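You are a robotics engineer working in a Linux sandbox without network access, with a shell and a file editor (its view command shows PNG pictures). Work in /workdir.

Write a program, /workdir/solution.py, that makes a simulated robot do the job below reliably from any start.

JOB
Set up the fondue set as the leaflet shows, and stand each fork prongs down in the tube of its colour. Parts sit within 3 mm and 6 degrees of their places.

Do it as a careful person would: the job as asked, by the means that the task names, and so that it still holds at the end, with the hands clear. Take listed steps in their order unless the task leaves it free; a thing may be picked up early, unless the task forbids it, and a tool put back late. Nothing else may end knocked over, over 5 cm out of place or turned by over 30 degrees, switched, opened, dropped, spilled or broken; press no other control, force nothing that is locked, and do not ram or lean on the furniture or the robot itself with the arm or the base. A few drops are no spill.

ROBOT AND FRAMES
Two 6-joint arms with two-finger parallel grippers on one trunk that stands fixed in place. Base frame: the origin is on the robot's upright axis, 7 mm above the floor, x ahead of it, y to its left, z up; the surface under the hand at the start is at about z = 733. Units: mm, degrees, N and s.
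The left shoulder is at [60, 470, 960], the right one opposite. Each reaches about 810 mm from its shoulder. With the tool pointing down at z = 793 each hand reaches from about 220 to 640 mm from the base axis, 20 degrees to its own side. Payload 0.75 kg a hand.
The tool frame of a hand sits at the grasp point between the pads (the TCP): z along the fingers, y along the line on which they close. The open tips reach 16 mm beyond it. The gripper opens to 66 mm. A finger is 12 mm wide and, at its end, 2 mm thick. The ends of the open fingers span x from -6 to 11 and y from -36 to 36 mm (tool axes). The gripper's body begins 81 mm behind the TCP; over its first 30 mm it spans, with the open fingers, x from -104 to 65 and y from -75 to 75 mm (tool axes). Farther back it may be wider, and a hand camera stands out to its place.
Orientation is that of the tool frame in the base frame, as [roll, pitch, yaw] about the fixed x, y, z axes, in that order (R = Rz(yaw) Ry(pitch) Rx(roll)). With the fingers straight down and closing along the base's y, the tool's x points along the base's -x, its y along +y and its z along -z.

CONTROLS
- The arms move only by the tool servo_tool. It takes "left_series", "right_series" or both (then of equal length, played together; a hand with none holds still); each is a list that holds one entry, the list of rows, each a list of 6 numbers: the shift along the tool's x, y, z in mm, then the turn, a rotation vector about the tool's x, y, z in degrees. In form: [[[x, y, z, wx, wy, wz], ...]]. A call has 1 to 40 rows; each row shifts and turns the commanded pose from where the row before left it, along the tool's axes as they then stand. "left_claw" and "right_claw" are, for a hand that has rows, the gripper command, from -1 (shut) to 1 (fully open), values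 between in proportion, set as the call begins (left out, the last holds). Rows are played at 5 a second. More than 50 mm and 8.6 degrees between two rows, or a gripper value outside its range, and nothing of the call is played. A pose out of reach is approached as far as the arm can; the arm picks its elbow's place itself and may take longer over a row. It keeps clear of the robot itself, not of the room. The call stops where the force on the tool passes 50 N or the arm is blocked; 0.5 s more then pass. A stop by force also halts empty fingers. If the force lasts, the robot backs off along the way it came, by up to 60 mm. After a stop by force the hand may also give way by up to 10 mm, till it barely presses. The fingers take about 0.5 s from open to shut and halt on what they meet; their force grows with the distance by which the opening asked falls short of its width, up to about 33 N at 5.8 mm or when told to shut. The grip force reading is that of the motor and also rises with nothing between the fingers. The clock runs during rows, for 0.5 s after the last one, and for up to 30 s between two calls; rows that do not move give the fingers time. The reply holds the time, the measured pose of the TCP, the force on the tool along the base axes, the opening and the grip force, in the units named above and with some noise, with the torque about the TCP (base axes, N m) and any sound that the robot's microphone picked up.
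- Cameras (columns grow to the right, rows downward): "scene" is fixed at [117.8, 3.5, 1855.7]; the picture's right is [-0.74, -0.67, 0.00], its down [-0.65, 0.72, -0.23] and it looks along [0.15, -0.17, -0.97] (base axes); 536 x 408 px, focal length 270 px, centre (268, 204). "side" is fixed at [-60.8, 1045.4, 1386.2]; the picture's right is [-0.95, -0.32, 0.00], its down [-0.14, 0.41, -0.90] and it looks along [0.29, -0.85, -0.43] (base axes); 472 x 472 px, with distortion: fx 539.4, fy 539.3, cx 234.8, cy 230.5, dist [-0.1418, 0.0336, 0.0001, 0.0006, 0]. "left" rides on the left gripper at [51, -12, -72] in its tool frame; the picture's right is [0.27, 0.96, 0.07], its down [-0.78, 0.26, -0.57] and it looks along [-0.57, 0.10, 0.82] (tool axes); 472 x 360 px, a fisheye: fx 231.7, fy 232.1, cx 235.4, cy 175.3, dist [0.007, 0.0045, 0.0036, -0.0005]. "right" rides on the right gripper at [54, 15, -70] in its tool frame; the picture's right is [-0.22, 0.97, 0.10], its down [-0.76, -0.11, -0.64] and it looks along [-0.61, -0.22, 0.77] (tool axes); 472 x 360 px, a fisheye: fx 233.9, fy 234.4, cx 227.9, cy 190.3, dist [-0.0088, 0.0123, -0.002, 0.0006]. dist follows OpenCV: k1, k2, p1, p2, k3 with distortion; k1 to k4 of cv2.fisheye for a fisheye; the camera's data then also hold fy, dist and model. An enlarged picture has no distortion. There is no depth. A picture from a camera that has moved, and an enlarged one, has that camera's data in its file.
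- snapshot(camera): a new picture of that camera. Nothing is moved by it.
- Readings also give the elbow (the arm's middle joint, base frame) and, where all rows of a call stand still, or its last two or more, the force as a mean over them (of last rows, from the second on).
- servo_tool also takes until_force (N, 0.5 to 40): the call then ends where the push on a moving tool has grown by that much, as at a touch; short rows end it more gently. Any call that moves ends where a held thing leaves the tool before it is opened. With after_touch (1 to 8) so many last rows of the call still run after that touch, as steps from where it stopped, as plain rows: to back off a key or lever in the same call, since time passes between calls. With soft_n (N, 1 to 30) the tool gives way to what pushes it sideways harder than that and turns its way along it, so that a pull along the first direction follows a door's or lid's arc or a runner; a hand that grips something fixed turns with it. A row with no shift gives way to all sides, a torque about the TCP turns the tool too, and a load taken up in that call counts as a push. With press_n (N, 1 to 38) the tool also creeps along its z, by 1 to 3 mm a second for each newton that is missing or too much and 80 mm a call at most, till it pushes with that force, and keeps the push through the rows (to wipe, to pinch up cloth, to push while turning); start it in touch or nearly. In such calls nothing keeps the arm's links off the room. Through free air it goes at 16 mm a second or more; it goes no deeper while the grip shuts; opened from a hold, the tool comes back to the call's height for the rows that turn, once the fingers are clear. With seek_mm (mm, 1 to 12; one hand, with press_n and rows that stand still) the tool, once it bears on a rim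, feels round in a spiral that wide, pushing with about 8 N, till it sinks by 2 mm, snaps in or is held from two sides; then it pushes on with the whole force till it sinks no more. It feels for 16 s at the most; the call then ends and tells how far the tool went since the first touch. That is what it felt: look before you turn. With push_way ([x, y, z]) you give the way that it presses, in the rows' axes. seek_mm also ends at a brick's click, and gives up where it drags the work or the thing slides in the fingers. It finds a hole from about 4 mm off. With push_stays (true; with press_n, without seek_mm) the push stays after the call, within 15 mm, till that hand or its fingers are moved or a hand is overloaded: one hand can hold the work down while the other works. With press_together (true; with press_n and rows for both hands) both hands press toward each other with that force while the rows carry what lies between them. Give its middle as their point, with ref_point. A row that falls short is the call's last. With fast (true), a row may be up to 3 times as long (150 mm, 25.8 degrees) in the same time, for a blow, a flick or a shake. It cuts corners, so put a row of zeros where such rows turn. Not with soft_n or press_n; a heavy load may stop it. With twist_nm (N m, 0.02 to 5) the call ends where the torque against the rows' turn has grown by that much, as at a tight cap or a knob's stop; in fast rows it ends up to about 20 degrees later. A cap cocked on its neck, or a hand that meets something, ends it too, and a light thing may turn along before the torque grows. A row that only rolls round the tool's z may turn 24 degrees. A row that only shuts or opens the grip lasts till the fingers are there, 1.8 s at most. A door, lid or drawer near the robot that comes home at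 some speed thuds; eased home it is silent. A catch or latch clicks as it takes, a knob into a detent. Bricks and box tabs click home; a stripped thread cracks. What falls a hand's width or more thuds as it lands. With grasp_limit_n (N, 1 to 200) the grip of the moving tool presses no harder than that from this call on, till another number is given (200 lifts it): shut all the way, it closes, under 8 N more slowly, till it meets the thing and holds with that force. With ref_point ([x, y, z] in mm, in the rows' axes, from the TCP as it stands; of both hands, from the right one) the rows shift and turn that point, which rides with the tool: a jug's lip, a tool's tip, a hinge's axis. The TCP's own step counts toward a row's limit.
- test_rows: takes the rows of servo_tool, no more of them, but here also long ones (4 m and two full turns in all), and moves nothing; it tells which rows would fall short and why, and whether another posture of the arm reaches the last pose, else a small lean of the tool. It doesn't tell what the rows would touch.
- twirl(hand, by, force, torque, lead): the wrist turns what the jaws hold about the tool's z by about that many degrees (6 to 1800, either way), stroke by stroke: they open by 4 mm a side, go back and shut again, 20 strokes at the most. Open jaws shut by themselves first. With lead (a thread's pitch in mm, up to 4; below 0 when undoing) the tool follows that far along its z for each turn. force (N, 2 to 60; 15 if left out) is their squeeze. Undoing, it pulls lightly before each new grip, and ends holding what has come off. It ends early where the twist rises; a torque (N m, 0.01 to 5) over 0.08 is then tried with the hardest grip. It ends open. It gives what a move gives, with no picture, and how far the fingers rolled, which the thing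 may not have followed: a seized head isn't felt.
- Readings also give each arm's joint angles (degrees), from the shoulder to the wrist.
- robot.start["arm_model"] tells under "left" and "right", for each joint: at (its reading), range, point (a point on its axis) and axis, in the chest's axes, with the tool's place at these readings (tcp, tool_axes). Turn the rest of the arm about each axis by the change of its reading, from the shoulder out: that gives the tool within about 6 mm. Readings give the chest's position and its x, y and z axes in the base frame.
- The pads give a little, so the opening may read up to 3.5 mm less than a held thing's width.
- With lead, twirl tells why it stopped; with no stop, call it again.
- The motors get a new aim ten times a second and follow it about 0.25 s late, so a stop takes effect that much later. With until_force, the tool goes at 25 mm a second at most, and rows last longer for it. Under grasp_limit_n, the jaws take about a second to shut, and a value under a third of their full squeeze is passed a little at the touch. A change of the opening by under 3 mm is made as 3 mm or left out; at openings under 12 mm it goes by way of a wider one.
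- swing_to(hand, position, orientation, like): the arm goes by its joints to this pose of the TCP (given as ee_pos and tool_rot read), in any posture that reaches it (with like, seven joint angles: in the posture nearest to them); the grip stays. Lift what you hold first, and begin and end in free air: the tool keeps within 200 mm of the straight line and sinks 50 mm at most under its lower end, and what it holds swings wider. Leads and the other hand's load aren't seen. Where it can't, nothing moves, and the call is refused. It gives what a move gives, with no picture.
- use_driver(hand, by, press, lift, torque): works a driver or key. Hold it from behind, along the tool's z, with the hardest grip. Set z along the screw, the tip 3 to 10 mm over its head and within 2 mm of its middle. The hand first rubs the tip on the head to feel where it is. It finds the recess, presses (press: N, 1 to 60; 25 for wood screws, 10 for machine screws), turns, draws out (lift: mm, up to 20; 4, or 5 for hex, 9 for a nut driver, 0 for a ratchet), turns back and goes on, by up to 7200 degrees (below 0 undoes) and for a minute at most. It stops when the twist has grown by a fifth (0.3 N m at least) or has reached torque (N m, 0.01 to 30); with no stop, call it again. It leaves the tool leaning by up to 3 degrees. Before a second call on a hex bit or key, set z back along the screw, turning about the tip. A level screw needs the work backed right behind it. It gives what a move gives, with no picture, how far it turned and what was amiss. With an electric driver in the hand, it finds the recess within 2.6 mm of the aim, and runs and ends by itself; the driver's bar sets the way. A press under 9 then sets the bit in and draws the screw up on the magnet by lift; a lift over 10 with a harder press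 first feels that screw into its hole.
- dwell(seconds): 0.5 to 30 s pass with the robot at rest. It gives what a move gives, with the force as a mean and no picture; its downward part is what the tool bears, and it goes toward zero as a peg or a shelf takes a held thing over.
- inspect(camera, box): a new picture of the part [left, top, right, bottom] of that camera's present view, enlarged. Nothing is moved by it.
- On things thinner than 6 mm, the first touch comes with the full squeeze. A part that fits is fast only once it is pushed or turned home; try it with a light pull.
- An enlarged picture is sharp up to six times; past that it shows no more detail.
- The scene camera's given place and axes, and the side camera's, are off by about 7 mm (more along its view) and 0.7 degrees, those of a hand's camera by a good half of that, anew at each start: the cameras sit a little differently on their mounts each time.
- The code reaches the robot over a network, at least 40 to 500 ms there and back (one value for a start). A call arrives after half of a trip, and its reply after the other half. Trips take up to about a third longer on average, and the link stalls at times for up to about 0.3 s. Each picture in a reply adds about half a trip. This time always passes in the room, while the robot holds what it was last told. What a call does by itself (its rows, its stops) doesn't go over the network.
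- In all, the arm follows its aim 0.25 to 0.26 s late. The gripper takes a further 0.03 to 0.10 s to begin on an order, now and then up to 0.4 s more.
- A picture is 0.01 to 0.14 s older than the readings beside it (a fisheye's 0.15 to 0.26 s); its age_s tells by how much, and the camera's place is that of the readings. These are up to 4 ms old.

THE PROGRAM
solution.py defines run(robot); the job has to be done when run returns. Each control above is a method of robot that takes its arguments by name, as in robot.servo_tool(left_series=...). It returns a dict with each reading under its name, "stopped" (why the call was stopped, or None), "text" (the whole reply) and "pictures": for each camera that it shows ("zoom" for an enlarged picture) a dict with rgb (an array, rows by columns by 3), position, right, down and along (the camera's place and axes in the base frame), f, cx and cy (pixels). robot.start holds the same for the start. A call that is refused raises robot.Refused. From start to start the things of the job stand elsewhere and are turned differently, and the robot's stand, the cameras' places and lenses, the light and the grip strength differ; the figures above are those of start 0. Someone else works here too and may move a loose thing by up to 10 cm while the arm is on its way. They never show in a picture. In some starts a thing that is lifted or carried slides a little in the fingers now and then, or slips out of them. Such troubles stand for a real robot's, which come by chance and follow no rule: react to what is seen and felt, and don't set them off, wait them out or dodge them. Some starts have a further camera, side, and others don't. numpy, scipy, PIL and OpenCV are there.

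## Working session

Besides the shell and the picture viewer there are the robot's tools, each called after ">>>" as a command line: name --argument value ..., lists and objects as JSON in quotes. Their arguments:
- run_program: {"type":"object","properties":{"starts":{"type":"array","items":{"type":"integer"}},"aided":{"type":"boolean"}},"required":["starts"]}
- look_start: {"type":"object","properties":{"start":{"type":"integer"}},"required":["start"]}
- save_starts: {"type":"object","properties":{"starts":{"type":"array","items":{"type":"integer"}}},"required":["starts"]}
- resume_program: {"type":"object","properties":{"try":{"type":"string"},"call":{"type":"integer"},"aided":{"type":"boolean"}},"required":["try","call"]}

Start 0 reads:
clock: 0.0
left_ee_pos: [388.7, 153.2, 982.0]
left_tool_rot: [179.4, -0.7, 179.9]
left_wrist_force: [0.4, -0.1, 1.0]
left_moment: [0.02, 0.04, -0.01]
left_opening: 66.0
left_grip_force: 0.1
left_joint angles: [43.9, 20.8, 0.0, 76.4, 0.1, 83.7, 43.8]
left_elbow: [177.1, 356.9, 1219.0]
right_ee_pos: [448.3, -309.6, 1016.1]
right_tool_rot: [-179.7, -0.8, -179.9]
right_wrist_force: [1.2, 1.2, 0.8]
right_moment: [-0.02, 0.02, -0.01]
right_opening: 66.0
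right_grip_force: 0.0
right_joint angles: [22.4, 12.7, 0.0, 81.8, 0.0, 86.4, 22.3]
right_elbow: [175.1, -422.8, 1240.1]
chest position: [0.0, 0.1, 960.1]
chest axes: [[1.0, 0.0, 0.0], [0.0, 1.0, 0.0], [0.0, 0.0, 1.0]]
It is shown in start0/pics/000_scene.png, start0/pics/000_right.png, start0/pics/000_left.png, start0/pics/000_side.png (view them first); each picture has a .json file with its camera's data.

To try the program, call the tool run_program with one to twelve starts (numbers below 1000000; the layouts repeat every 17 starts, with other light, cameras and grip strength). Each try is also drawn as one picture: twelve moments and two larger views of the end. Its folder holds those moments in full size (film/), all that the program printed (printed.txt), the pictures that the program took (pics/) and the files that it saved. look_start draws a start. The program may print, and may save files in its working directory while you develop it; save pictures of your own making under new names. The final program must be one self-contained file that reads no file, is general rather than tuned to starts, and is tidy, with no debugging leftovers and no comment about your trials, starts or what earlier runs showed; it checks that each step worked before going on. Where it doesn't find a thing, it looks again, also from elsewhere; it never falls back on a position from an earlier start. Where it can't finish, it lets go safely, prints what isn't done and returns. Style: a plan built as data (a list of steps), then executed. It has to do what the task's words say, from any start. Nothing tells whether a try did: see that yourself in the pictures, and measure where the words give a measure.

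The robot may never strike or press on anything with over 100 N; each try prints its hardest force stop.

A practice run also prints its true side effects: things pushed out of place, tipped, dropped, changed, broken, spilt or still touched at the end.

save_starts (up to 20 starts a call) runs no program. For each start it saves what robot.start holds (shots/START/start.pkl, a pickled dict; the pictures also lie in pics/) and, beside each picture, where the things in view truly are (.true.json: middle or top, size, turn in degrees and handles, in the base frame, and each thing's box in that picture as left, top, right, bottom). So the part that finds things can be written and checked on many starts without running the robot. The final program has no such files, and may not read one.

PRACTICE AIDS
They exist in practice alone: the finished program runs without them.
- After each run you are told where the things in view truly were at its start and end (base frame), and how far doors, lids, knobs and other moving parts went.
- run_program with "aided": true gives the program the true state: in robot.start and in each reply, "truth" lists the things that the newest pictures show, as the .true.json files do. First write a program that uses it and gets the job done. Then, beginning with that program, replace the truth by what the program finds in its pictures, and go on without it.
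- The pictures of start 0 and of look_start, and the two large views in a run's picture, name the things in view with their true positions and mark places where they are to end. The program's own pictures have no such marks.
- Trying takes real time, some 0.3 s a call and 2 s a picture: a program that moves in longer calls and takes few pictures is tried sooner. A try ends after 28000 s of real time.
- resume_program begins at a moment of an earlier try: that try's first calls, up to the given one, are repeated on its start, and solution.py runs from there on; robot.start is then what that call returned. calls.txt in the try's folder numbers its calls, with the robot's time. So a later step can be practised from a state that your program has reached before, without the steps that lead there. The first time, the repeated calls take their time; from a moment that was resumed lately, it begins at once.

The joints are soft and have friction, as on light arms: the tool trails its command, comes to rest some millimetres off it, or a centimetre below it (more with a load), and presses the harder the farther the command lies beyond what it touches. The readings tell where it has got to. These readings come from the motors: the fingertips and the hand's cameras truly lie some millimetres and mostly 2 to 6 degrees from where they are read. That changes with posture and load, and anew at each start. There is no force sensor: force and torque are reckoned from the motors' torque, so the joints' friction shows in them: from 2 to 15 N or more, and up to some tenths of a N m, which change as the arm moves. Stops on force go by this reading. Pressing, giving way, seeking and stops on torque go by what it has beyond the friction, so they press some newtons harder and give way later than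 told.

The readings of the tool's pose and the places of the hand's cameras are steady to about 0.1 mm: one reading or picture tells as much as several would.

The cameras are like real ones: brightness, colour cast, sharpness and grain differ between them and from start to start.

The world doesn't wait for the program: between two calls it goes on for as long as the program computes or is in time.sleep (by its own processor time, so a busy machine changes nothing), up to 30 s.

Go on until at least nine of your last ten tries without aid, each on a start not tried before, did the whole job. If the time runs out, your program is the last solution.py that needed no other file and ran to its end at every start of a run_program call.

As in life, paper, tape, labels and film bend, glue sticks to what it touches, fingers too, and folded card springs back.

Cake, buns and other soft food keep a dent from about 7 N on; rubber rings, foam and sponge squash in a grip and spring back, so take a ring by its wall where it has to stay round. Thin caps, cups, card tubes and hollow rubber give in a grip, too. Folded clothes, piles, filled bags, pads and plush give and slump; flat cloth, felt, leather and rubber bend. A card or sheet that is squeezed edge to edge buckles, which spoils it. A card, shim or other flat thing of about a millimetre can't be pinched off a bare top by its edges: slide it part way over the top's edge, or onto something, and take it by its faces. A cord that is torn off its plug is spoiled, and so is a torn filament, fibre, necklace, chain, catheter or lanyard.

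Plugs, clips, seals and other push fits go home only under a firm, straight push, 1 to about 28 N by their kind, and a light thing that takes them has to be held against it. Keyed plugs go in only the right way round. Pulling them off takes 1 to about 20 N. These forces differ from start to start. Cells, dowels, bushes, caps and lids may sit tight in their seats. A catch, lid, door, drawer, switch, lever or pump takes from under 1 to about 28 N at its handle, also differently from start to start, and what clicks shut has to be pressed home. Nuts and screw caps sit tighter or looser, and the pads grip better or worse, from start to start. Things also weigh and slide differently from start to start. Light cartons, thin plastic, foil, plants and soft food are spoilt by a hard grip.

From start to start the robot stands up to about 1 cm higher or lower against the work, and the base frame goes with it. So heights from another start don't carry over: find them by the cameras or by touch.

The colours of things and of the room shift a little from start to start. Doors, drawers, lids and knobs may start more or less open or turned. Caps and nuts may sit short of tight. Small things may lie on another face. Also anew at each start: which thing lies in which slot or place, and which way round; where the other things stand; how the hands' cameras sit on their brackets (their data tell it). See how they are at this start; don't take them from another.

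```bash
cd /workdir; ls -laR . | head -50; for f in start0/pics/*.json; do echo $f; cat $f; echo; done; nproc; free -g; python3 -c "import cv2, scipy, numpy; print(cv2.__version__, scipy.__version__, numpy.__version__)"
```

```text
.:
total 16
drwxr-xr-x  4 agent agent 4096 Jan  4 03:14 .
drwxr-xr-x 22 root  root  4096 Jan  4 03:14 ..
drwxr-xr-x  2 agent agent 4096 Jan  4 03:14 pics
drwxr-xr-x  3 agent agent 4096 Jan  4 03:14 start0

./pics:
total 8
drwxr-xr-x 2 agent agent 4096 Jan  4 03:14 .
drwxr-xr-x 4 agent agent 4096 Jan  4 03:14 ..

./start0:
total 12
drwxr-xr-x 3 agent agent 4096 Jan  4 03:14 .
drwxr-xr-x 4 agent agent 4096 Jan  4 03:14 ..
drwxr-xr-x 2 agent agent 4096 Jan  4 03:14 pics

./start0/pics:
total 1160
drwxr-xr-x 2 agent agent   4096 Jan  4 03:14 .
drwxr-xr-x 3 agent agent   4096 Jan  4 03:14 ..
-rw-r--r-- 1 agent agent    271 Jan  1  1970 000_left.json
-rw-r--r-- 1 agent agent 254390 Jan  1  1970 000_left.png
-rw-r--r-- 1 agent agent    273 Jan  1  1970 000_right.json
-rw-r--r-- 1 agent agent 252707 Jan  1  1970 000_right.png
-rw-r--r-- 1 agent agent    193 Jan  1  1970 000_scene.json
-rw-r--r-- 1 agent agent 337519 Jan  1  1970 000_scene.png
-rw-r--r-- 1 agent agent    276 Jan  1  1970 000_side.json
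-rw-r--r-- 1 agent agent 308441 Jan  1  1970 000_side.png
start0/pics/000_left.json
{"position": [338.0, 141.1, 1054.5], "right": [-0.2704, 0.9611, -0.0563], "down": [0.7843, 0.2538, 0.5661], "along": [0.5583, 0.109, -0.8225], "f": 231.7, "cx": 235.4, "cy": 175.3, "fy": 232.1, "dist": [0.007, 0.0045, 0.0036, -0.0005], "model": "fisheye", "age_s": 0.182}
start0/pics/000_right.json
{"position": [395.9, -293.5, 1086.7], "right": [0.2207, 0.97, -0.1018], "down": [0.7716, -0.1099, 0.6265], "along": [0.5965, -0.2168, -0.7728], "f": 233.9, "cx": 227.9, "cy": 190.3, "fy": 234.4, "dist": [-0.0088, 0.0123, -0.002, 0.0006], "model": "fisheye", "age_s": 0.211}
start0/pics/000_scene.json
{"position": [117.8, 3.5, 1855.7], "right": [-0.7425, -0.6698, 0.0], "down": [-0.6521, 0.7229, -0.2284], "along": [0.153, -0.1696, -0.9736], "f": 270.5, "cx": 268.0, "cy": 204.0, "age_s": 0.03}
start0/pics/000_side.json
{"position": [-60.8, 1045.4, 1386.2], "right": [-0.9466, -0.3225, 0.0], "down": [-0.1387, 0.4072, -0.9027], "along": [0.2911, -0.8545, -0.4302], "f": 539.4, "cx": 234.8, "cy": 230.5, "fy": 539.3, "dist": [-0.1418, 0.0336, 0.0001, 0.0006, 0], "model": "radial", "age_s": 0.029}
2
               total        used        free      shared  buff/cache   available
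Mem:               3           0           3           0           0           3
Swap:              0           0           0
4.12.0 1.16.1 2.3.5
```

View /workdir/start0/pics/000_scene.png

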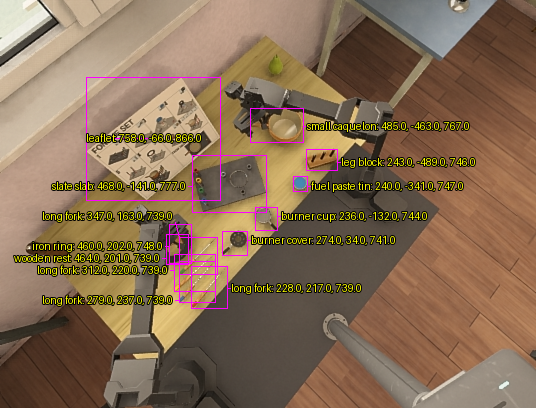

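View /workdir/start0/pics/000_right.png

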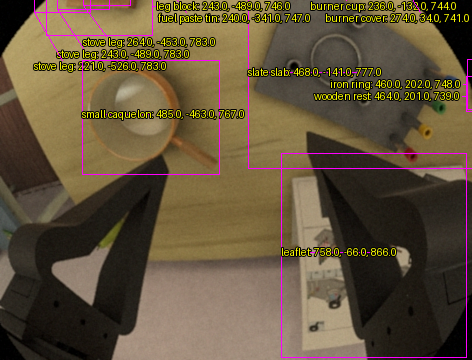

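View /workdir/start0/pics/000_left.png

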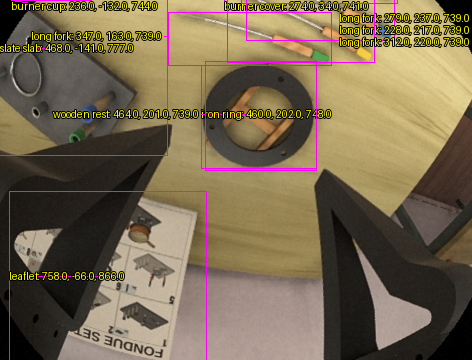

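View /workdir/start0/pics/000_side.png

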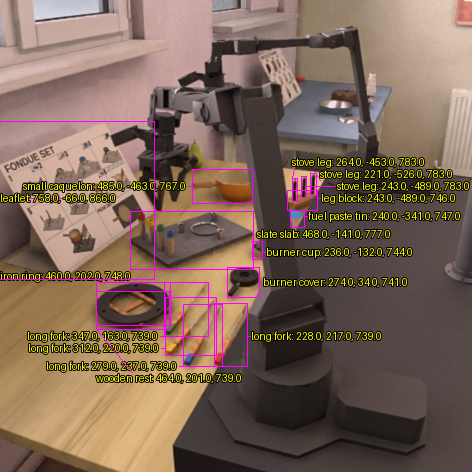

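>>> save_starts --starts '[0,1,2,3,4,5,6,7,8,9,10,11,12,13,14,15,16]'

```text
shots/0: start.pkl, pics/000_scene.true.json, pics/000_right.true.json, pics/000_left.true.json, pics/000_side.true.json
shots/1: start.pkl, pics/000_scene.true.json, pics/000_right.true.json, pics/000_left.true.json, pics/000_side.true.json
shots/2: start.pkl, pics/000_scene.true.json, pics/000_right.true.json, pics/000_left.true.json, pics/000_side.true.json
shots/3: start.pkl, pics/000_scene.true.json, pics/000_right.true.json, pics/000_left.true.json, pics/000_side.true.json
shots/4: start.pkl, pics/000_scene.true.json, pics/000_right.true.json, pics/000_left.true.json, pics/000_side.true.json
shots/5: start.pkl, pics/000_scene.true.json, pics/000_right.true.json, pics/000_left.true.json, pics/000_side.true.json
shots/6: start.pkl, pics/000_scene.true.json, pics/000_right.true.json, pics/000_left.true.json, pics/000_side.true.json
shots/7: start.pkl, pics/000_scene.true.json, pics/000_right.true.json, pics/000_left.true.json, pics/000_side.true.json
shots/8: start.pkl, pics/000_scene.true.json, pics/000_right.true.json, pics/000_left.true.json, pics/000_side.true.json
shots/9: start.pkl, pics/000_scene.true.json, pics/000_right.true.json, pics/000_left.true.json, pics/000_side.true.json
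shots/10: start.pkl, pics/000_scene.true.json, pics/000_right.true.json, pics/000_left.true.json, pics/000_side.true.json
shots/11: start.pkl, pics/000_scene.true.json, pics/000_right.true.json, pics/000_left.true.json, pics/000_side.true.json
shots/12: start.pkl, pics/000_scene.true.json, pics/000_right.true.json, pics/000_left.true.json, pics/000_side.true.json
shots/13: start.pkl, pics/000_scene.true.json, pics/000_right.true.json, pics/000_left.true.json, pics/000_side.true.json
shots/14: start.pkl, pics/000_scene.true.json, pics/000_right.true.json, pics/000_left.true.json, pics/000_side.true.json
shots/15: start.pkl, pics/000_scene.true.json, pics/000_right.true.json, pics/000_left.true.json, pics/000_side.true.json
shots/16: start.pkl, pics/000_scene.true.json, pics/000_right.true.json, pics/000_left.true.json, pics/000_side.true.json
```

```bash
cd /workdir; ls shots; ls -R shots/0; cat shots/0/pics/*scene.true.json
```

```text
0
1
10
11
12
13
14
15
16
2
3
4
5
6
7
8
9
shots/0:
pics
start.pkl

shots/0/pics:
000_left.json
000_left.png
000_left.true.json
000_right.json
000_right.png
000_right.true.json
000_scene.json
000_scene.png
000_scene.true.json
000_side.json
000_side.png
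000_side.true.json
{"time_s": 0.0, "things": [{"name": "slate slab", "centre": [468.0, -141.0, 777.0], "size": [280.0, 180.0, 87.0], "yaw": 60.0, "tilt": 0, "foot_top_z": [733.0, 820.0], "box": [192, 155, 266, 212]}, {"name": "burner cup", "centre": [236.0, -132.0, 744.0], "size": [68.0, 122.0, 22.0], "yaw": -96.0, "tilt": 0, "foot_top_z": [733.0, 755.0], "box": [255, 207, 277, 230]}, {"name": "fuel paste tin", "centre": [240.0, -341.0, 747.0], "size": [59.0, 59.0, 28.0], "yaw": -70.0, "tilt": 0, "foot_top_z": [733.0, 761.0], "box": [293, 176, 307, 191]}, {"name": "burner cover", "centre": [274.0, 34.0, 741.0], "size": [68.0, 122.0, 15.0], "yaw": 176.0, "tilt": 0, "foot_top_z": [733.0, 748.0], "box": [222, 231, 247, 255]}, {"name": "stove leg", "centre": [264.0, -453.0, 783.0], "size": [12.0, 12.0, 89.0], "yaw": -74.0, "tilt": 0, "foot_top_z": [738.0, 827.0]}, {"name": "stove leg", "centre": [243.0, -489.0, 783.0], "size": [12.0, 12.0, 89.0], "yaw": 43.0, "tilt": 0, "foot_top_z": [738.0, 827.0]}, {"name": "stove leg", "centre": [221.0, -526.0, 783.0], "size": [12.0, 12.0, 89.0], "yaw": 84.0, "tilt": 0, "foot_top_z": [738.0, 827.0]}, {"name": "iron ring", "centre": [460.0, 202.0, 748.0], "size": [156.0, 156.0, 5.0], "yaw": 83.0, "tilt": 0, "foot_top_z": [745.0, 750.0], "box": [169, 224, 191, 263]}, {"name": "small caquelon", "centre": [485.0, -463.0, 767.0], "size": [227.0, 144.0, 67.0], "yaw": -136.0, "tilt": 0, "foot_top_z": [733.0, 800.0], "box": [250, 108, 303, 142]}, {"name": "long fork", "centre": [279.0, 237.0, 739.0], "size": [12.0, 12.0, 205.0], "yaw": -88.0, "tilt": 90, "foot_top_z": [733.0, 746.0], "box": [179, 261, 215, 302]}, {"name": "long fork", "centre": [228.0, 217.0, 739.0], "size": [12.0, 12.0, 205.0], "yaw": -88.0, "tilt": 90, "foot_top_z": [733.0, 746.0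], "box": [191, 266, 227, 308]}, {"name": "long fork", "centre": [347.0, 163.0, 739.0], "size": [12.0, 12.0, 205.0], "yaw": -92.0, "tilt": 90, "foot_top_z": [733.0, 746.0], "box": [179, 237, 217, 274]}, {"name": "long fork", "centre": [312.0, 220.0, 739.0], "size": [12.0, 12.0, 205.0], "yaw": -95.0, "tilt": 90, "foot_top_z": [733.0, 746.0], "box": [174, 254, 215, 291]}, {"name": "wooden rest", "centre": [464.0, 201.0, 739.0], "size": [80.0, 150.0, 12.0], "yaw": -112.0, "tilt": 0, "foot_top_z": [733.0, 745.0], "box": [166, 234, 188, 264]}, {"name": "leg block", "centre": [243.0, -489.0, 746.0], "size": [124.0, 52.0, 25.0], "yaw": -120.0, "tilt": 0, "foot_top_z": [733.0, 758.0], "box": [306, 149, 337, 170]}, {"name": "leaflet", "centre": [758.0, -66.0, 866.0], "size": [420.0, 193.0, 265.0], "yaw": -94.0, "tilt": 0, "foot_top_z": [733.0, 999.0], "box": [86, 77, 220, 200]}]}
```

```bash
cd /workdir; cat > solution.py <<'EOF'
import numpy as np
from PIL import Image
def run(robot):
    print(robot.start.keys())
    print(robot.start['arm_model'])
    print(robot.start['text'])
    for k,v in robot.start.items():
        if k not in ('pictures','text','arm_model'): print(k, v)
    r = robot.inspect(camera='scene', box=[80,70,225,205])
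    print(r['text'])
    print({k:v for k,v in r['pictures']['zoom'].items() if k!='rgb'}, r['pictures']['zoom']['rgb'].shape)
    r = robot.inspect(camera='scene', box=[185,145,275,215])
    print({k:v for k,v in r['pictures']['zoom'].items() if k!='rgb'}, r['pictures']['zoom']['rgb'].shape)
    r = robot.inspect(camera='side', box=[0,120,160,280])
    r = robot.inspect(camera='side', box=[120,170,260,280])
    r = robot.inspect(camera='scene', box=[215,190,295,260])
    r = robot.inspect(camera='scene', box=[270,135,350,200])
    r = robot.inspect(camera='scene', box=[160,220,250,310])
    r = robot.inspect(camera='scene', box=[240,90,320,150])
    r = robot.inspect(camera='left', box=[0,190,210,360])
    r = robot.inspect(camera='left', box=[190,50,330,190])
    r = robot.inspect(camera='right', box=[240,0,472,180])
    print({k:v for k,v in r['pictures']['zoom'].items() if k!='rgb'}, r['pictures']['zoom']['rgb'].shape)
    print(r['text'])
EOF
```

```text
(no output)
```

>>> run_program --starts '[0]' --aided true

```text
start 0: the program ran to its end; ended at 4 s after 11 calls; force stops 0; side effects: none; picture: runs/002_start0/film.png
truly, at the start (base frame, mm): slate slab middle [468.0, -141.0, 777.0], turned 60.0 degrees; burner cup middle [236.0, -132.0, 744.0], turned -96.0 degrees; fuel paste tin middle [240.0, -341.0, 747.0], turned -70.0 degrees; burner cover middle [274.0, 34.0, 741.0], turned 176.0 degrees; stove leg middle [264.0, -453.0, 783.0], turned -74.0 degrees; stove leg middle [243.0, -489.0, 783.0], turned 43.0 degrees; stove leg middle [221.0, -526.0, 783.0], turned 84.0 degrees; iron ring middle [460.0, 202.0, 748.0], turned 83.0 degrees; small caquelon middle [485.0, -463.0, 767.0], turned -136.0 degrees; long fork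 middle [279.0, 237.0, 739.0], turned -88.0 degrees; long fork middle [228.0, 217.0, 739.0], turned -88.0 degrees; long fork middle [347.0, 163.0, 739.0], turned -92.0 degrees; long fork middle [312.0, 220.0, 739.0], turned -95.0 degrees; wooden rest middle [464.0, 201.0, 739.0], turned -112.0 degrees; leg block middle [243.0, -489.0, 746.0], turned -120.0 degrees; leaflet middle [758.0, -66.0, 866.0], turned -94.0 degrees
truly, at the end (base frame, mm): slate slab middle [468.0, -141.0, 777.0], turned 60.0 degrees; burner cup middle [236.0, -132.0, 744.0], turned -96.0 degrees; fuel paste tin middle [240.0, -341.0, 747.0], turned -70.0 degrees; burner cover middle [274.0, 34.0, 741.0], turned 176.0 degrees; stove leg middle [264.0, -453.0, 783.0], turned -74.0 degrees; stove leg middle [243.0, -489.0, 783.0], turned 43.0 degrees; stove leg middle [221.0, -526.0, 783.0], turned 84.0 degrees; iron ring middle [460.0, 202.0, 748.0], turned 83.0 degrees; small caquelon middle [485.0, -463.0, 767.0], turned -136.0 degrees; long fork middle [279.0, 237.0, 739.0], turned -88.0 degrees; long fork middle [228.0, 217.0, 739.0], turned -88.0 degrees; long fork middle [347.0, 163.0, 739.0], turned -92.0 degrees; long fork middle [312.0, 220.0, 739.0], turned -95.0 degrees; wooden rest middle [464.0, 201.0, 739.0], turned -112.0 degrees; leg block middle [243.0, -489.0, 746.0], turned -120.0 degrees; leaflet middle [758.0, -66.0, 866.0], turned -94.0 degrees
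: [264.0, -453.0, 783.0], 'size': [12.0, 12.0, 89.0], 'yaw': -74.0, 'tilt': 0, 'foot_top_z': [738.0, 827.0]}, {'name': 'stove leg', 'centre': [243.0, -489.0, 783.0], 'size': [12.0, 12.0, 89.0], 'yaw': 43.0, 'tilt': 0, 'foot_top_z': [738.0, 827.0]}, {'name': 'stove leg', 'centre': [221.0, -526.0, 783.0], 'size': [12.0, 12.0, 89.0], 'yaw': 84.0, 'tilt': 0, 'foot_top_z': [738.0, 827.0]}, {'name': 'iron ring', 'centre': [460.0, 202.0, 748.0], 'size': [156.0, 156.0, 5.0], 'yaw': 83.0, 'tilt': 0, 'foot_top_z': [745.0, 750.0]}, {'name': 'small caquelon', 'centre': [485.0, -463.0, 767.0], 'size': [227.0, 144.0, 67.0], 'yaw': -136.0, 'tilt': 0, 'foot_top_z': [733.0, 800.0]}, {'name': 'long fork', 'centre': [279.0, 237.0, 739.0], 'size': [12.0, 12.0, 205.0], 'yaw': -88.0, 'tilt': 90, 'foot_top_z': [733.0, 746.0]}, {'name': 'long fork', 'centre': [228.0, 217.0, 739.0], 'size': [12.0, 12.0, 205.0], 'yaw': -88.0, 'tilt': 90, 'foot_top_z': [733.0, 746.0]}, {'name': 'long fork', 'centre': [347.0, 163.0, 739.0], 'size': [12.0, 12.0, 205.0], 'yaw': -92.0, 'tilt': 90, 'foot_top_z': [733.0, 746.0]}, {'name': 'long fork', 'centre': [312.0, 220.0, 739.0], 'size': [12.0, 12.0, 205.0], 'yaw': -95.0, 'tilt': 90, 'foot_top_z': [733.0, 746.0]}, {'name': 'wooden rest', 'centre': [464.0, 201.0, 739.0], 'size': [80.0, 150.0, 12.0], 'yaw': -112.0, 'tilt': 0, 'foot_top_z': [733.0, 745.0]}, {'name': 'leg block', 'centre': [243.0, -489.0, 746.0], 'size': [124.0, 52.0, 25.0], 'yaw': -120.0, 'tilt': 0, 'foot_top_z': [733.0, 758.0]}, {'name': 'leaflet', 'centre': [758.0, -66.0, 866.0], 'size': [420.0, 193.0, 265.0], 'yaw': -94.0, 'tilt': 0, 'foot_top_z': [733.0, 999.0]}]
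3.02 times; it has an f, cx and cy of its own
{'position': array([ 117.8,    3.5, 1855.7]), 'right': array([-0.7425, -0.6698,  0.    ]), 'down': array([-0.6521,  0.7229, -0.2284]), 'along': array([ 0.153 , -0.1696, -0.9736]), 'f': 817.4, 'cx': 617.1, 'cy': 405.0, 'age_s': 0.046} (408, 536, 3)
{'position': array([ 117.8,    3.5, 1855.7]), 'right': array([-0.7425, -0.6698,  0.    ]), 'down': array([-0.6521,  0.7229, -0.2284]), 'along': array([ 0.153 , -0.1696, -0.9736]), 'f': 1576.4, 'cx': 489.5, 'cy': 343.9, 'age_s': 0.03} (408, 536, 3)
{'position': array([ 395.9, -293.5, 1086.7]), 'right': array([ 0.2207,  0.97  , -0.1018]), 'down': array([ 0.7716, -0.1098,  0.6265]), 'along': array([ 0.5965, -0.2168, -0.7728]), 'f': 224.7, 'cx': -10.0, 'cy': 481.6, 'age_s': 0.217} (472, 472, 3)
0.96 times; it has an f, cx and cy of its own
```

```bash
cd /workdir; ls -R runs/002_start0; cat runs/002_start0/printed.txt | cut -c1-3000; cat runs/002_start0/calls.txt
```

```text
runs/002_start0:
calls.txt
film
film.png
pics
printed.txt
solution.py

runs/002_start0/film:
00_0s.png
01_0s.png
02_0s.png
03_0s.png
04_0s.png
05_0s.png
06_4s.png
07_4s.png
08_4s.png
09_4s.png
10_4s.png
11_4s.png

runs/002_start0/pics:
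000_left.json
000_left.png
000_right.json
000_right.png
000_scene.json
000_scene.png
000_side.json
000_side.png
001_zoom.json
001_zoom.png
002_zoom.json
002_zoom.png
003_zoom.json
003_zoom.png
004_zoom.json
004_zoom.png
005_zoom.json
005_zoom.png
006_zoom.json
006_zoom.png
007_zoom.json
007_zoom.png
008_zoom.json
008_zoom.png
009_zoom.json
009_zoom.png
010_zoom.json
010_zoom.png
011_zoom.json
011_zoom.png
dict_keys(['stopped', 'text', 'clock', 'left_ee_pos', 'left_tool_rot', 'left_wrist_force', 'left_moment', 'left_opening', 'left_grip_force', 'left_joint angles', 'left_elbow', 'right_ee_pos', 'right_tool_rot', 'right_wrist_force', 'right_moment', 'right_opening', 'right_grip_force', 'right_joint angles', 'right_elbow', 'chest position', 'chest axes', 'truth', 'pictures', 'arm_model'])
{'left': {'at': [43.94, 20.79, 0.0, 76.42, 0.06, 83.71, 43.79], 'range': [[-175.0, 175.0], [-104.0, 70.0], [0.0, 0.0], [2.0, 178.0], [-175.0, 175.0], [-105.0, 126.0], [-175.0, 175.0]], 'point': [[60.0, 470.0, -48.1], [60.0, 470.0, 0.0], [60.0, 470.0, 0.0], [176.8, 357.5, 259.3], [319.6, 219.8, 234.2], [391.1, 151.0, 221.7], [389.8, 152.1, 117.0]], 'axis': [[0.0, 0.0, -1.0], [0.6939, 0.7201, 0.0], [0.0, 0.0, 0.0], [0.6939, 0.7201, 0.0], [-0.7144, 0.6884, 0.1255], [0.6938, 0.7202, -0.0011], [0.0123, -0.0104, 0.9999]], 'slides': [False, False, False, False, False, False, False], 'tcp': [388.7, 153.1, 22.0], 'tool_axes': [[-0.9999, 0.0016, 0.0116], [0.0017, 0.9999, 0.0104], [-0.0116, 0.0104, -0.9999]]}, 'right': {'at': [22.41, 12.7, 0.0, 81.8, 0.03, 86.37, 22.27], 'range': [[-175.0, 175.0], [-104.0, 70.0], [0.0, 0.0], [2.0, 178.0], [-175.0, 175.0], [-105.0, 126.0], [-175.0, 175.0]], 'point': [[60.0, -470.0, -48.0], [60.0, -470.0, 0.0], [60.0, -470.0, 0.0], [174.7, -422.7, 279.6], [359.0, -346.7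, 263.9], [451.2, -308.7, 256.1], [449.7, -309.2, 151.3]], 'axis': [[0.0, 0.0, 1.0], [-0.3812, 0.9245, 0.0], [0.0, 0.0, 0.0], [-0.3812, 0.9245, 0.0], [0.9216, 0.3801, -0.0784], [-0.3812, 0.9245, 0.0006], [-0.0141, -0.0052, -0.9999]], 'slides': [False, False, False, False, False, False, False], 'tcp': [448.4, -309.7, 56.3], 'tool_axes': [[-0.9999, -0.0016, 0.0134], [-0.0017, 1.0, -0.0052], [-0.0133, -0.0052, -0.9999]]}}
clock: 0.0
left_ee_pos: [388.7, 153.2, 982.0]
left_tool_rot: [179.4, -0.7, 179.9]
left_wrist_force: [0.4, -0.1, 1.0]
left_moment: [0.02, 0.04, -0.01]
left_opening: 66.0
left_grip_force: 0.1
left_joint angles: [43.9, 20.8, 0.0, 76.4, 0.1, 83.7, 43.8]
left_elbow: [177.1, 356.9, 1219.0]
right_ee_pos: [448.3, -309.6, 1016.1]
right_tool_rot: [-179.7, -0.8, -179.9]
right_wrist_force: [1.2, 1.2, 0.8]
right_moment: [-0.02, 0.02, -0.01]
right_opening: 66.0
right_grip_force: 0.0
right_joint angles: [22.4, 12.7, 0.0, 81.8, 0.0, 86.4, 22.3]
right_elbow: [175.1, -422.8, 1240.1]
chest position: [0.0, 0.1, 960.1]
chest axes: [[1.0, 0.0, 0.0], [0.0, 1.0, 0.0], [0.0, 0.0, 1.0]]
stopped None
clock 0.0
left_ee_pos [388.7, 153.2, 982.0]
left_tool_rot [179.4, -0.7, 179.9]
left_wrist_force [0.4, -0.1, 1.0]
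left_moment [0.02, 0.04, -0.01]
left_opening 66.0
left_grip_force 0.1
left_joint angles [43.9, 20.8, 0.0, 76.4, 0.1, 83.7, 43.8]
left_elbow [177.1, 356.9, 1219.0]
right_ee_pos [448.3, -309.6, 1016.1]
right_tool_rot [-179.7, -0.8, -179.9]
right_wrist_force [1.2, 1.2, 0.8]
right_moment [-0.02, 0.02, -0.01]
right_opening 66.0
right_grip_force 0.0
right_joint angles [22.4, 12.7, 0.0, 81.8, 0.0, 86.4, 22.3]
right_elbow [175.1, -422.8, 1240.1]
chest position [0.0, 0.1, 960.1]
chest axes [[1.0, 0.0, 0.0], [0.0, 1.0, 0.0], [0.0, 0.0, 1.0]]
truth [{'name': 'slate slab', 'centre': [468.0, -141.0, 777.0], 'size': [280.0, 180.0, 87.0], 'yaw': 60.0, 'tilt': 0, 'foot_top_z': [733.0, 820.0]}, {'name': 'burner cup', 'centre': [236.0, -132.0, 744.0], 'size': [68.0, 122.0, 22.0], 'yaw': -96.0, 'tilt': 0, 'foot_top_z': [733.0, 755.0]}, {'name': 'fuel paste tin', 'centre': [240.0, -341.0, 747.0], 'size': [59.0, 59.0, 28.0], 'yaw': -70.0, 'tilt': 0, 'foot_top_z': [733.0, 761.0]}, {'name': 'burner cover', 'centre': [274.0, 34.0, 741.0], 'size': [68.0, 122.0, 15.0], 'yaw': 176.0, 'tilt': 0, 'foot_top_z': [733.0, 748.0]}, {'name': 'stove leg', 'centre': [264.0, -453.0, 783.0], 'size': [12.0, 12.0, 89.0], 'yaw': -74.0, 'tilt': 0, 'foot_top_z': [738.0, 827.0]}, {'name': 'stove leg', 'centre': [243.0, -489.0, 783.0], 'size': [12.0, 12.0, 89.0], 'yaw': 43.0, 'tilt': 0, 'foot_top_z': [738.0, 827.0]}, {'name': 'stove leg', 'centre': [221.0, -526.0, 783.0], 'size': [12.0, 12.0, 89.0], 'yaw': 84.0, 'tilt': 0, 'foot_top_z': [738.0, 827.0]}, {'name': 'iron ring', 'centre': [460.0, 202.0, 748.0], 'size': [156.0, 156.0, 5.0], 'yaw': 83.0, 'tilt': 0, 'foot_top_z': [745.0, 750.0]}, {'name': 'small caquelon', 'centre': [485.0, -463.0, 767.0], 'size': [227.0, 144.0, 67.0], 'yaw': -136.0, 'tilt': 0, 'foot_top_z':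 [733.0, 800.0]}, {'name': 'long fork', 'centre': [279.0, 237.0, 739.0], 'size': [12.0, 12.0, 205.0], 'yaw': -88.0, 'tilt': 90, 'foot_top_z': [733.0, 746.0]}, {'name': 'long fork', 'centre': [228.0, 217.0, 739.0], 'size': [12.0, 12.0, 205.0], 'yaw': -88.0, 'tilt': 90, 'foot_top_z': [733.0, 746.0]}, {'name': 'long fork', 'centre': [347.0, 163.0, 739.0], 'size': [12.0, 12.0, 205.0], 'yaw': -92.0, 'tilt': 90, 'foot_top_z': [733.0, 746.0]}, {'name': 'long fork', 'centre': [312.0, 220.0, 739.0], 'size': [12.0, 12.0, 205.0], 'yaw': -95.0, 'tilt': 90, 'foot_top_z': [733.0, 746.0]}, {'name': 'wooden rest', 'centre': [464.0, 201.0, 739.0], 'size': [80.0, 150.0, 12.0], 'yaw': -112.0, 'tilt': 0, 'foot_top_z': [733.0, 745.0]}, {'name': 'leg block', 'centre': [243.0, -489.0, 746.0], 'size': [124.0, 52.0, 25.0], 'yaw': -120.0, 'tilt': 0, 'foot_top_z': [733.0, 758.0]}, {'name': 'leaflet', 'centre': [758.0, -66.0, 866.0], 'size': [420.0, 193.0, 265.0], 'yaw': -94.0, 'tilt': 0, 'foot_top_z': [733.0, 999.0]}]
3.02 times; it has an f, cx and cy of its own
{'position': array([ 117.8,    3.5, 1855.7]), 'right': array([-0.7425, -0.6698,  0.    ]), 'down': array([-0.6521,  0.7229, -0.2284]), 'along': array([ 0.153 , -0.1696, -0.9736]), 'f': 817.4, 'cx': 617.1, 'cy': 405.0, 'age_s': 0.046} (408, 536, 3)
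{'position': array([ 117.8,    3.5, 1855.7]), 'right': array([-0.7425, -0.6698,  0.    ]), 'down': array([-0.6521,  0.7229, -0.2284]), 'along': array([ 0.153 , -0.1696, -0.9736]), 'f': 1576.4, 'cx': 489.5, 'cy': 343.9, 'age_s': 0.03} (408, 536, 3)
{'position': array([ 395.9, -293.5, 1086.7]), 'right': array([ 0.2207,  0.97  , -0.1018]), 'down': array([ 0.7716, -0.1098,  0.6265]), 'along': array([ 0.5965, -0.2168, -0.7728]), 'f': 224.7, 'cx': -10.0, 'cy': 481.6, 'age_s': 0.217} (472, 472, 3)
0.96 times; it has an f, cx and cy of its own
1 0.1 s inspect
2 0.5 s inspect
3 0.9 s inspect
4 1.3 s inspect
5 1.7 s inspect
6 2.1 s inspect
7 2.5 s inspect
8 2.8 s inspect
9 3.2 s inspect
10 3.6 s inspect
11 4.0 s inspect
```

View /workdir/runs/002_start0/film.png

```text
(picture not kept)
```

View /workdir/runs/002_start0/pics/001_zoom.png

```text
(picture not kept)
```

View /workdir/runs/002_start0/pics/002_zoom.png

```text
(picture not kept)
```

View /workdir/runs/002_start0/pics/004_zoom.png

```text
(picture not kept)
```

```bash
cd /workdir; cat > montage.py <<'EOF'
import sys, cv2, numpy as np
def montage(files, out, cols=3, w=536):
    ims=[]
    for f in files:
        im=cv2.imread(f) if isinstance(f,str) else f
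        s=w/im.shape[1]
        im=cv2.resize(im,None,fx=s,fy=s,interpolation=cv2.INTER_CUBIC if s>1 else cv2.INTER_AREA)
        if isinstance(f,str): cv2.putText(im,'/'.join(f.split('/')[-3:]).replace('/pics','')[-34:],(3,14),0,0.45,(0,255,255),1)
        ims.append(im)
    h=max(i.shape[0] for i in ims)
    rows=(len(ims)+cols-1)//cols
    M=np.zeros((rows*h,cols*w,3),np.uint8)
    for k,i in enumerate(ims):
        r,c=divmod(k,cols); M[r*h:r*h+i.shape[0],c*w:c*w+i.shape[1]]=i[:,:w]
    cv2.imwrite(out,M)
if __name__=='__main__':
    montage(sys.argv[4:], sys.argv[1], int(sys.argv[2]), int(sys.argv[3]))
EOF
mkdir -p v; python3 montage.py v/m.png 3 536 runs/002_start0/pics/00[356789]_zoom.png runs/002_start0/pics/01[01]_zoom.png
python3 montage.py v/all1.png 3 536 shots/{1,2,3,4,5,6,7,8,9}/pics/000_scene.png;  python3 montage.py v/all2.png 3 536 shots/{10,11,12,13,14,15,16}/pics/000_scene.png
```

```text
(no output)
```

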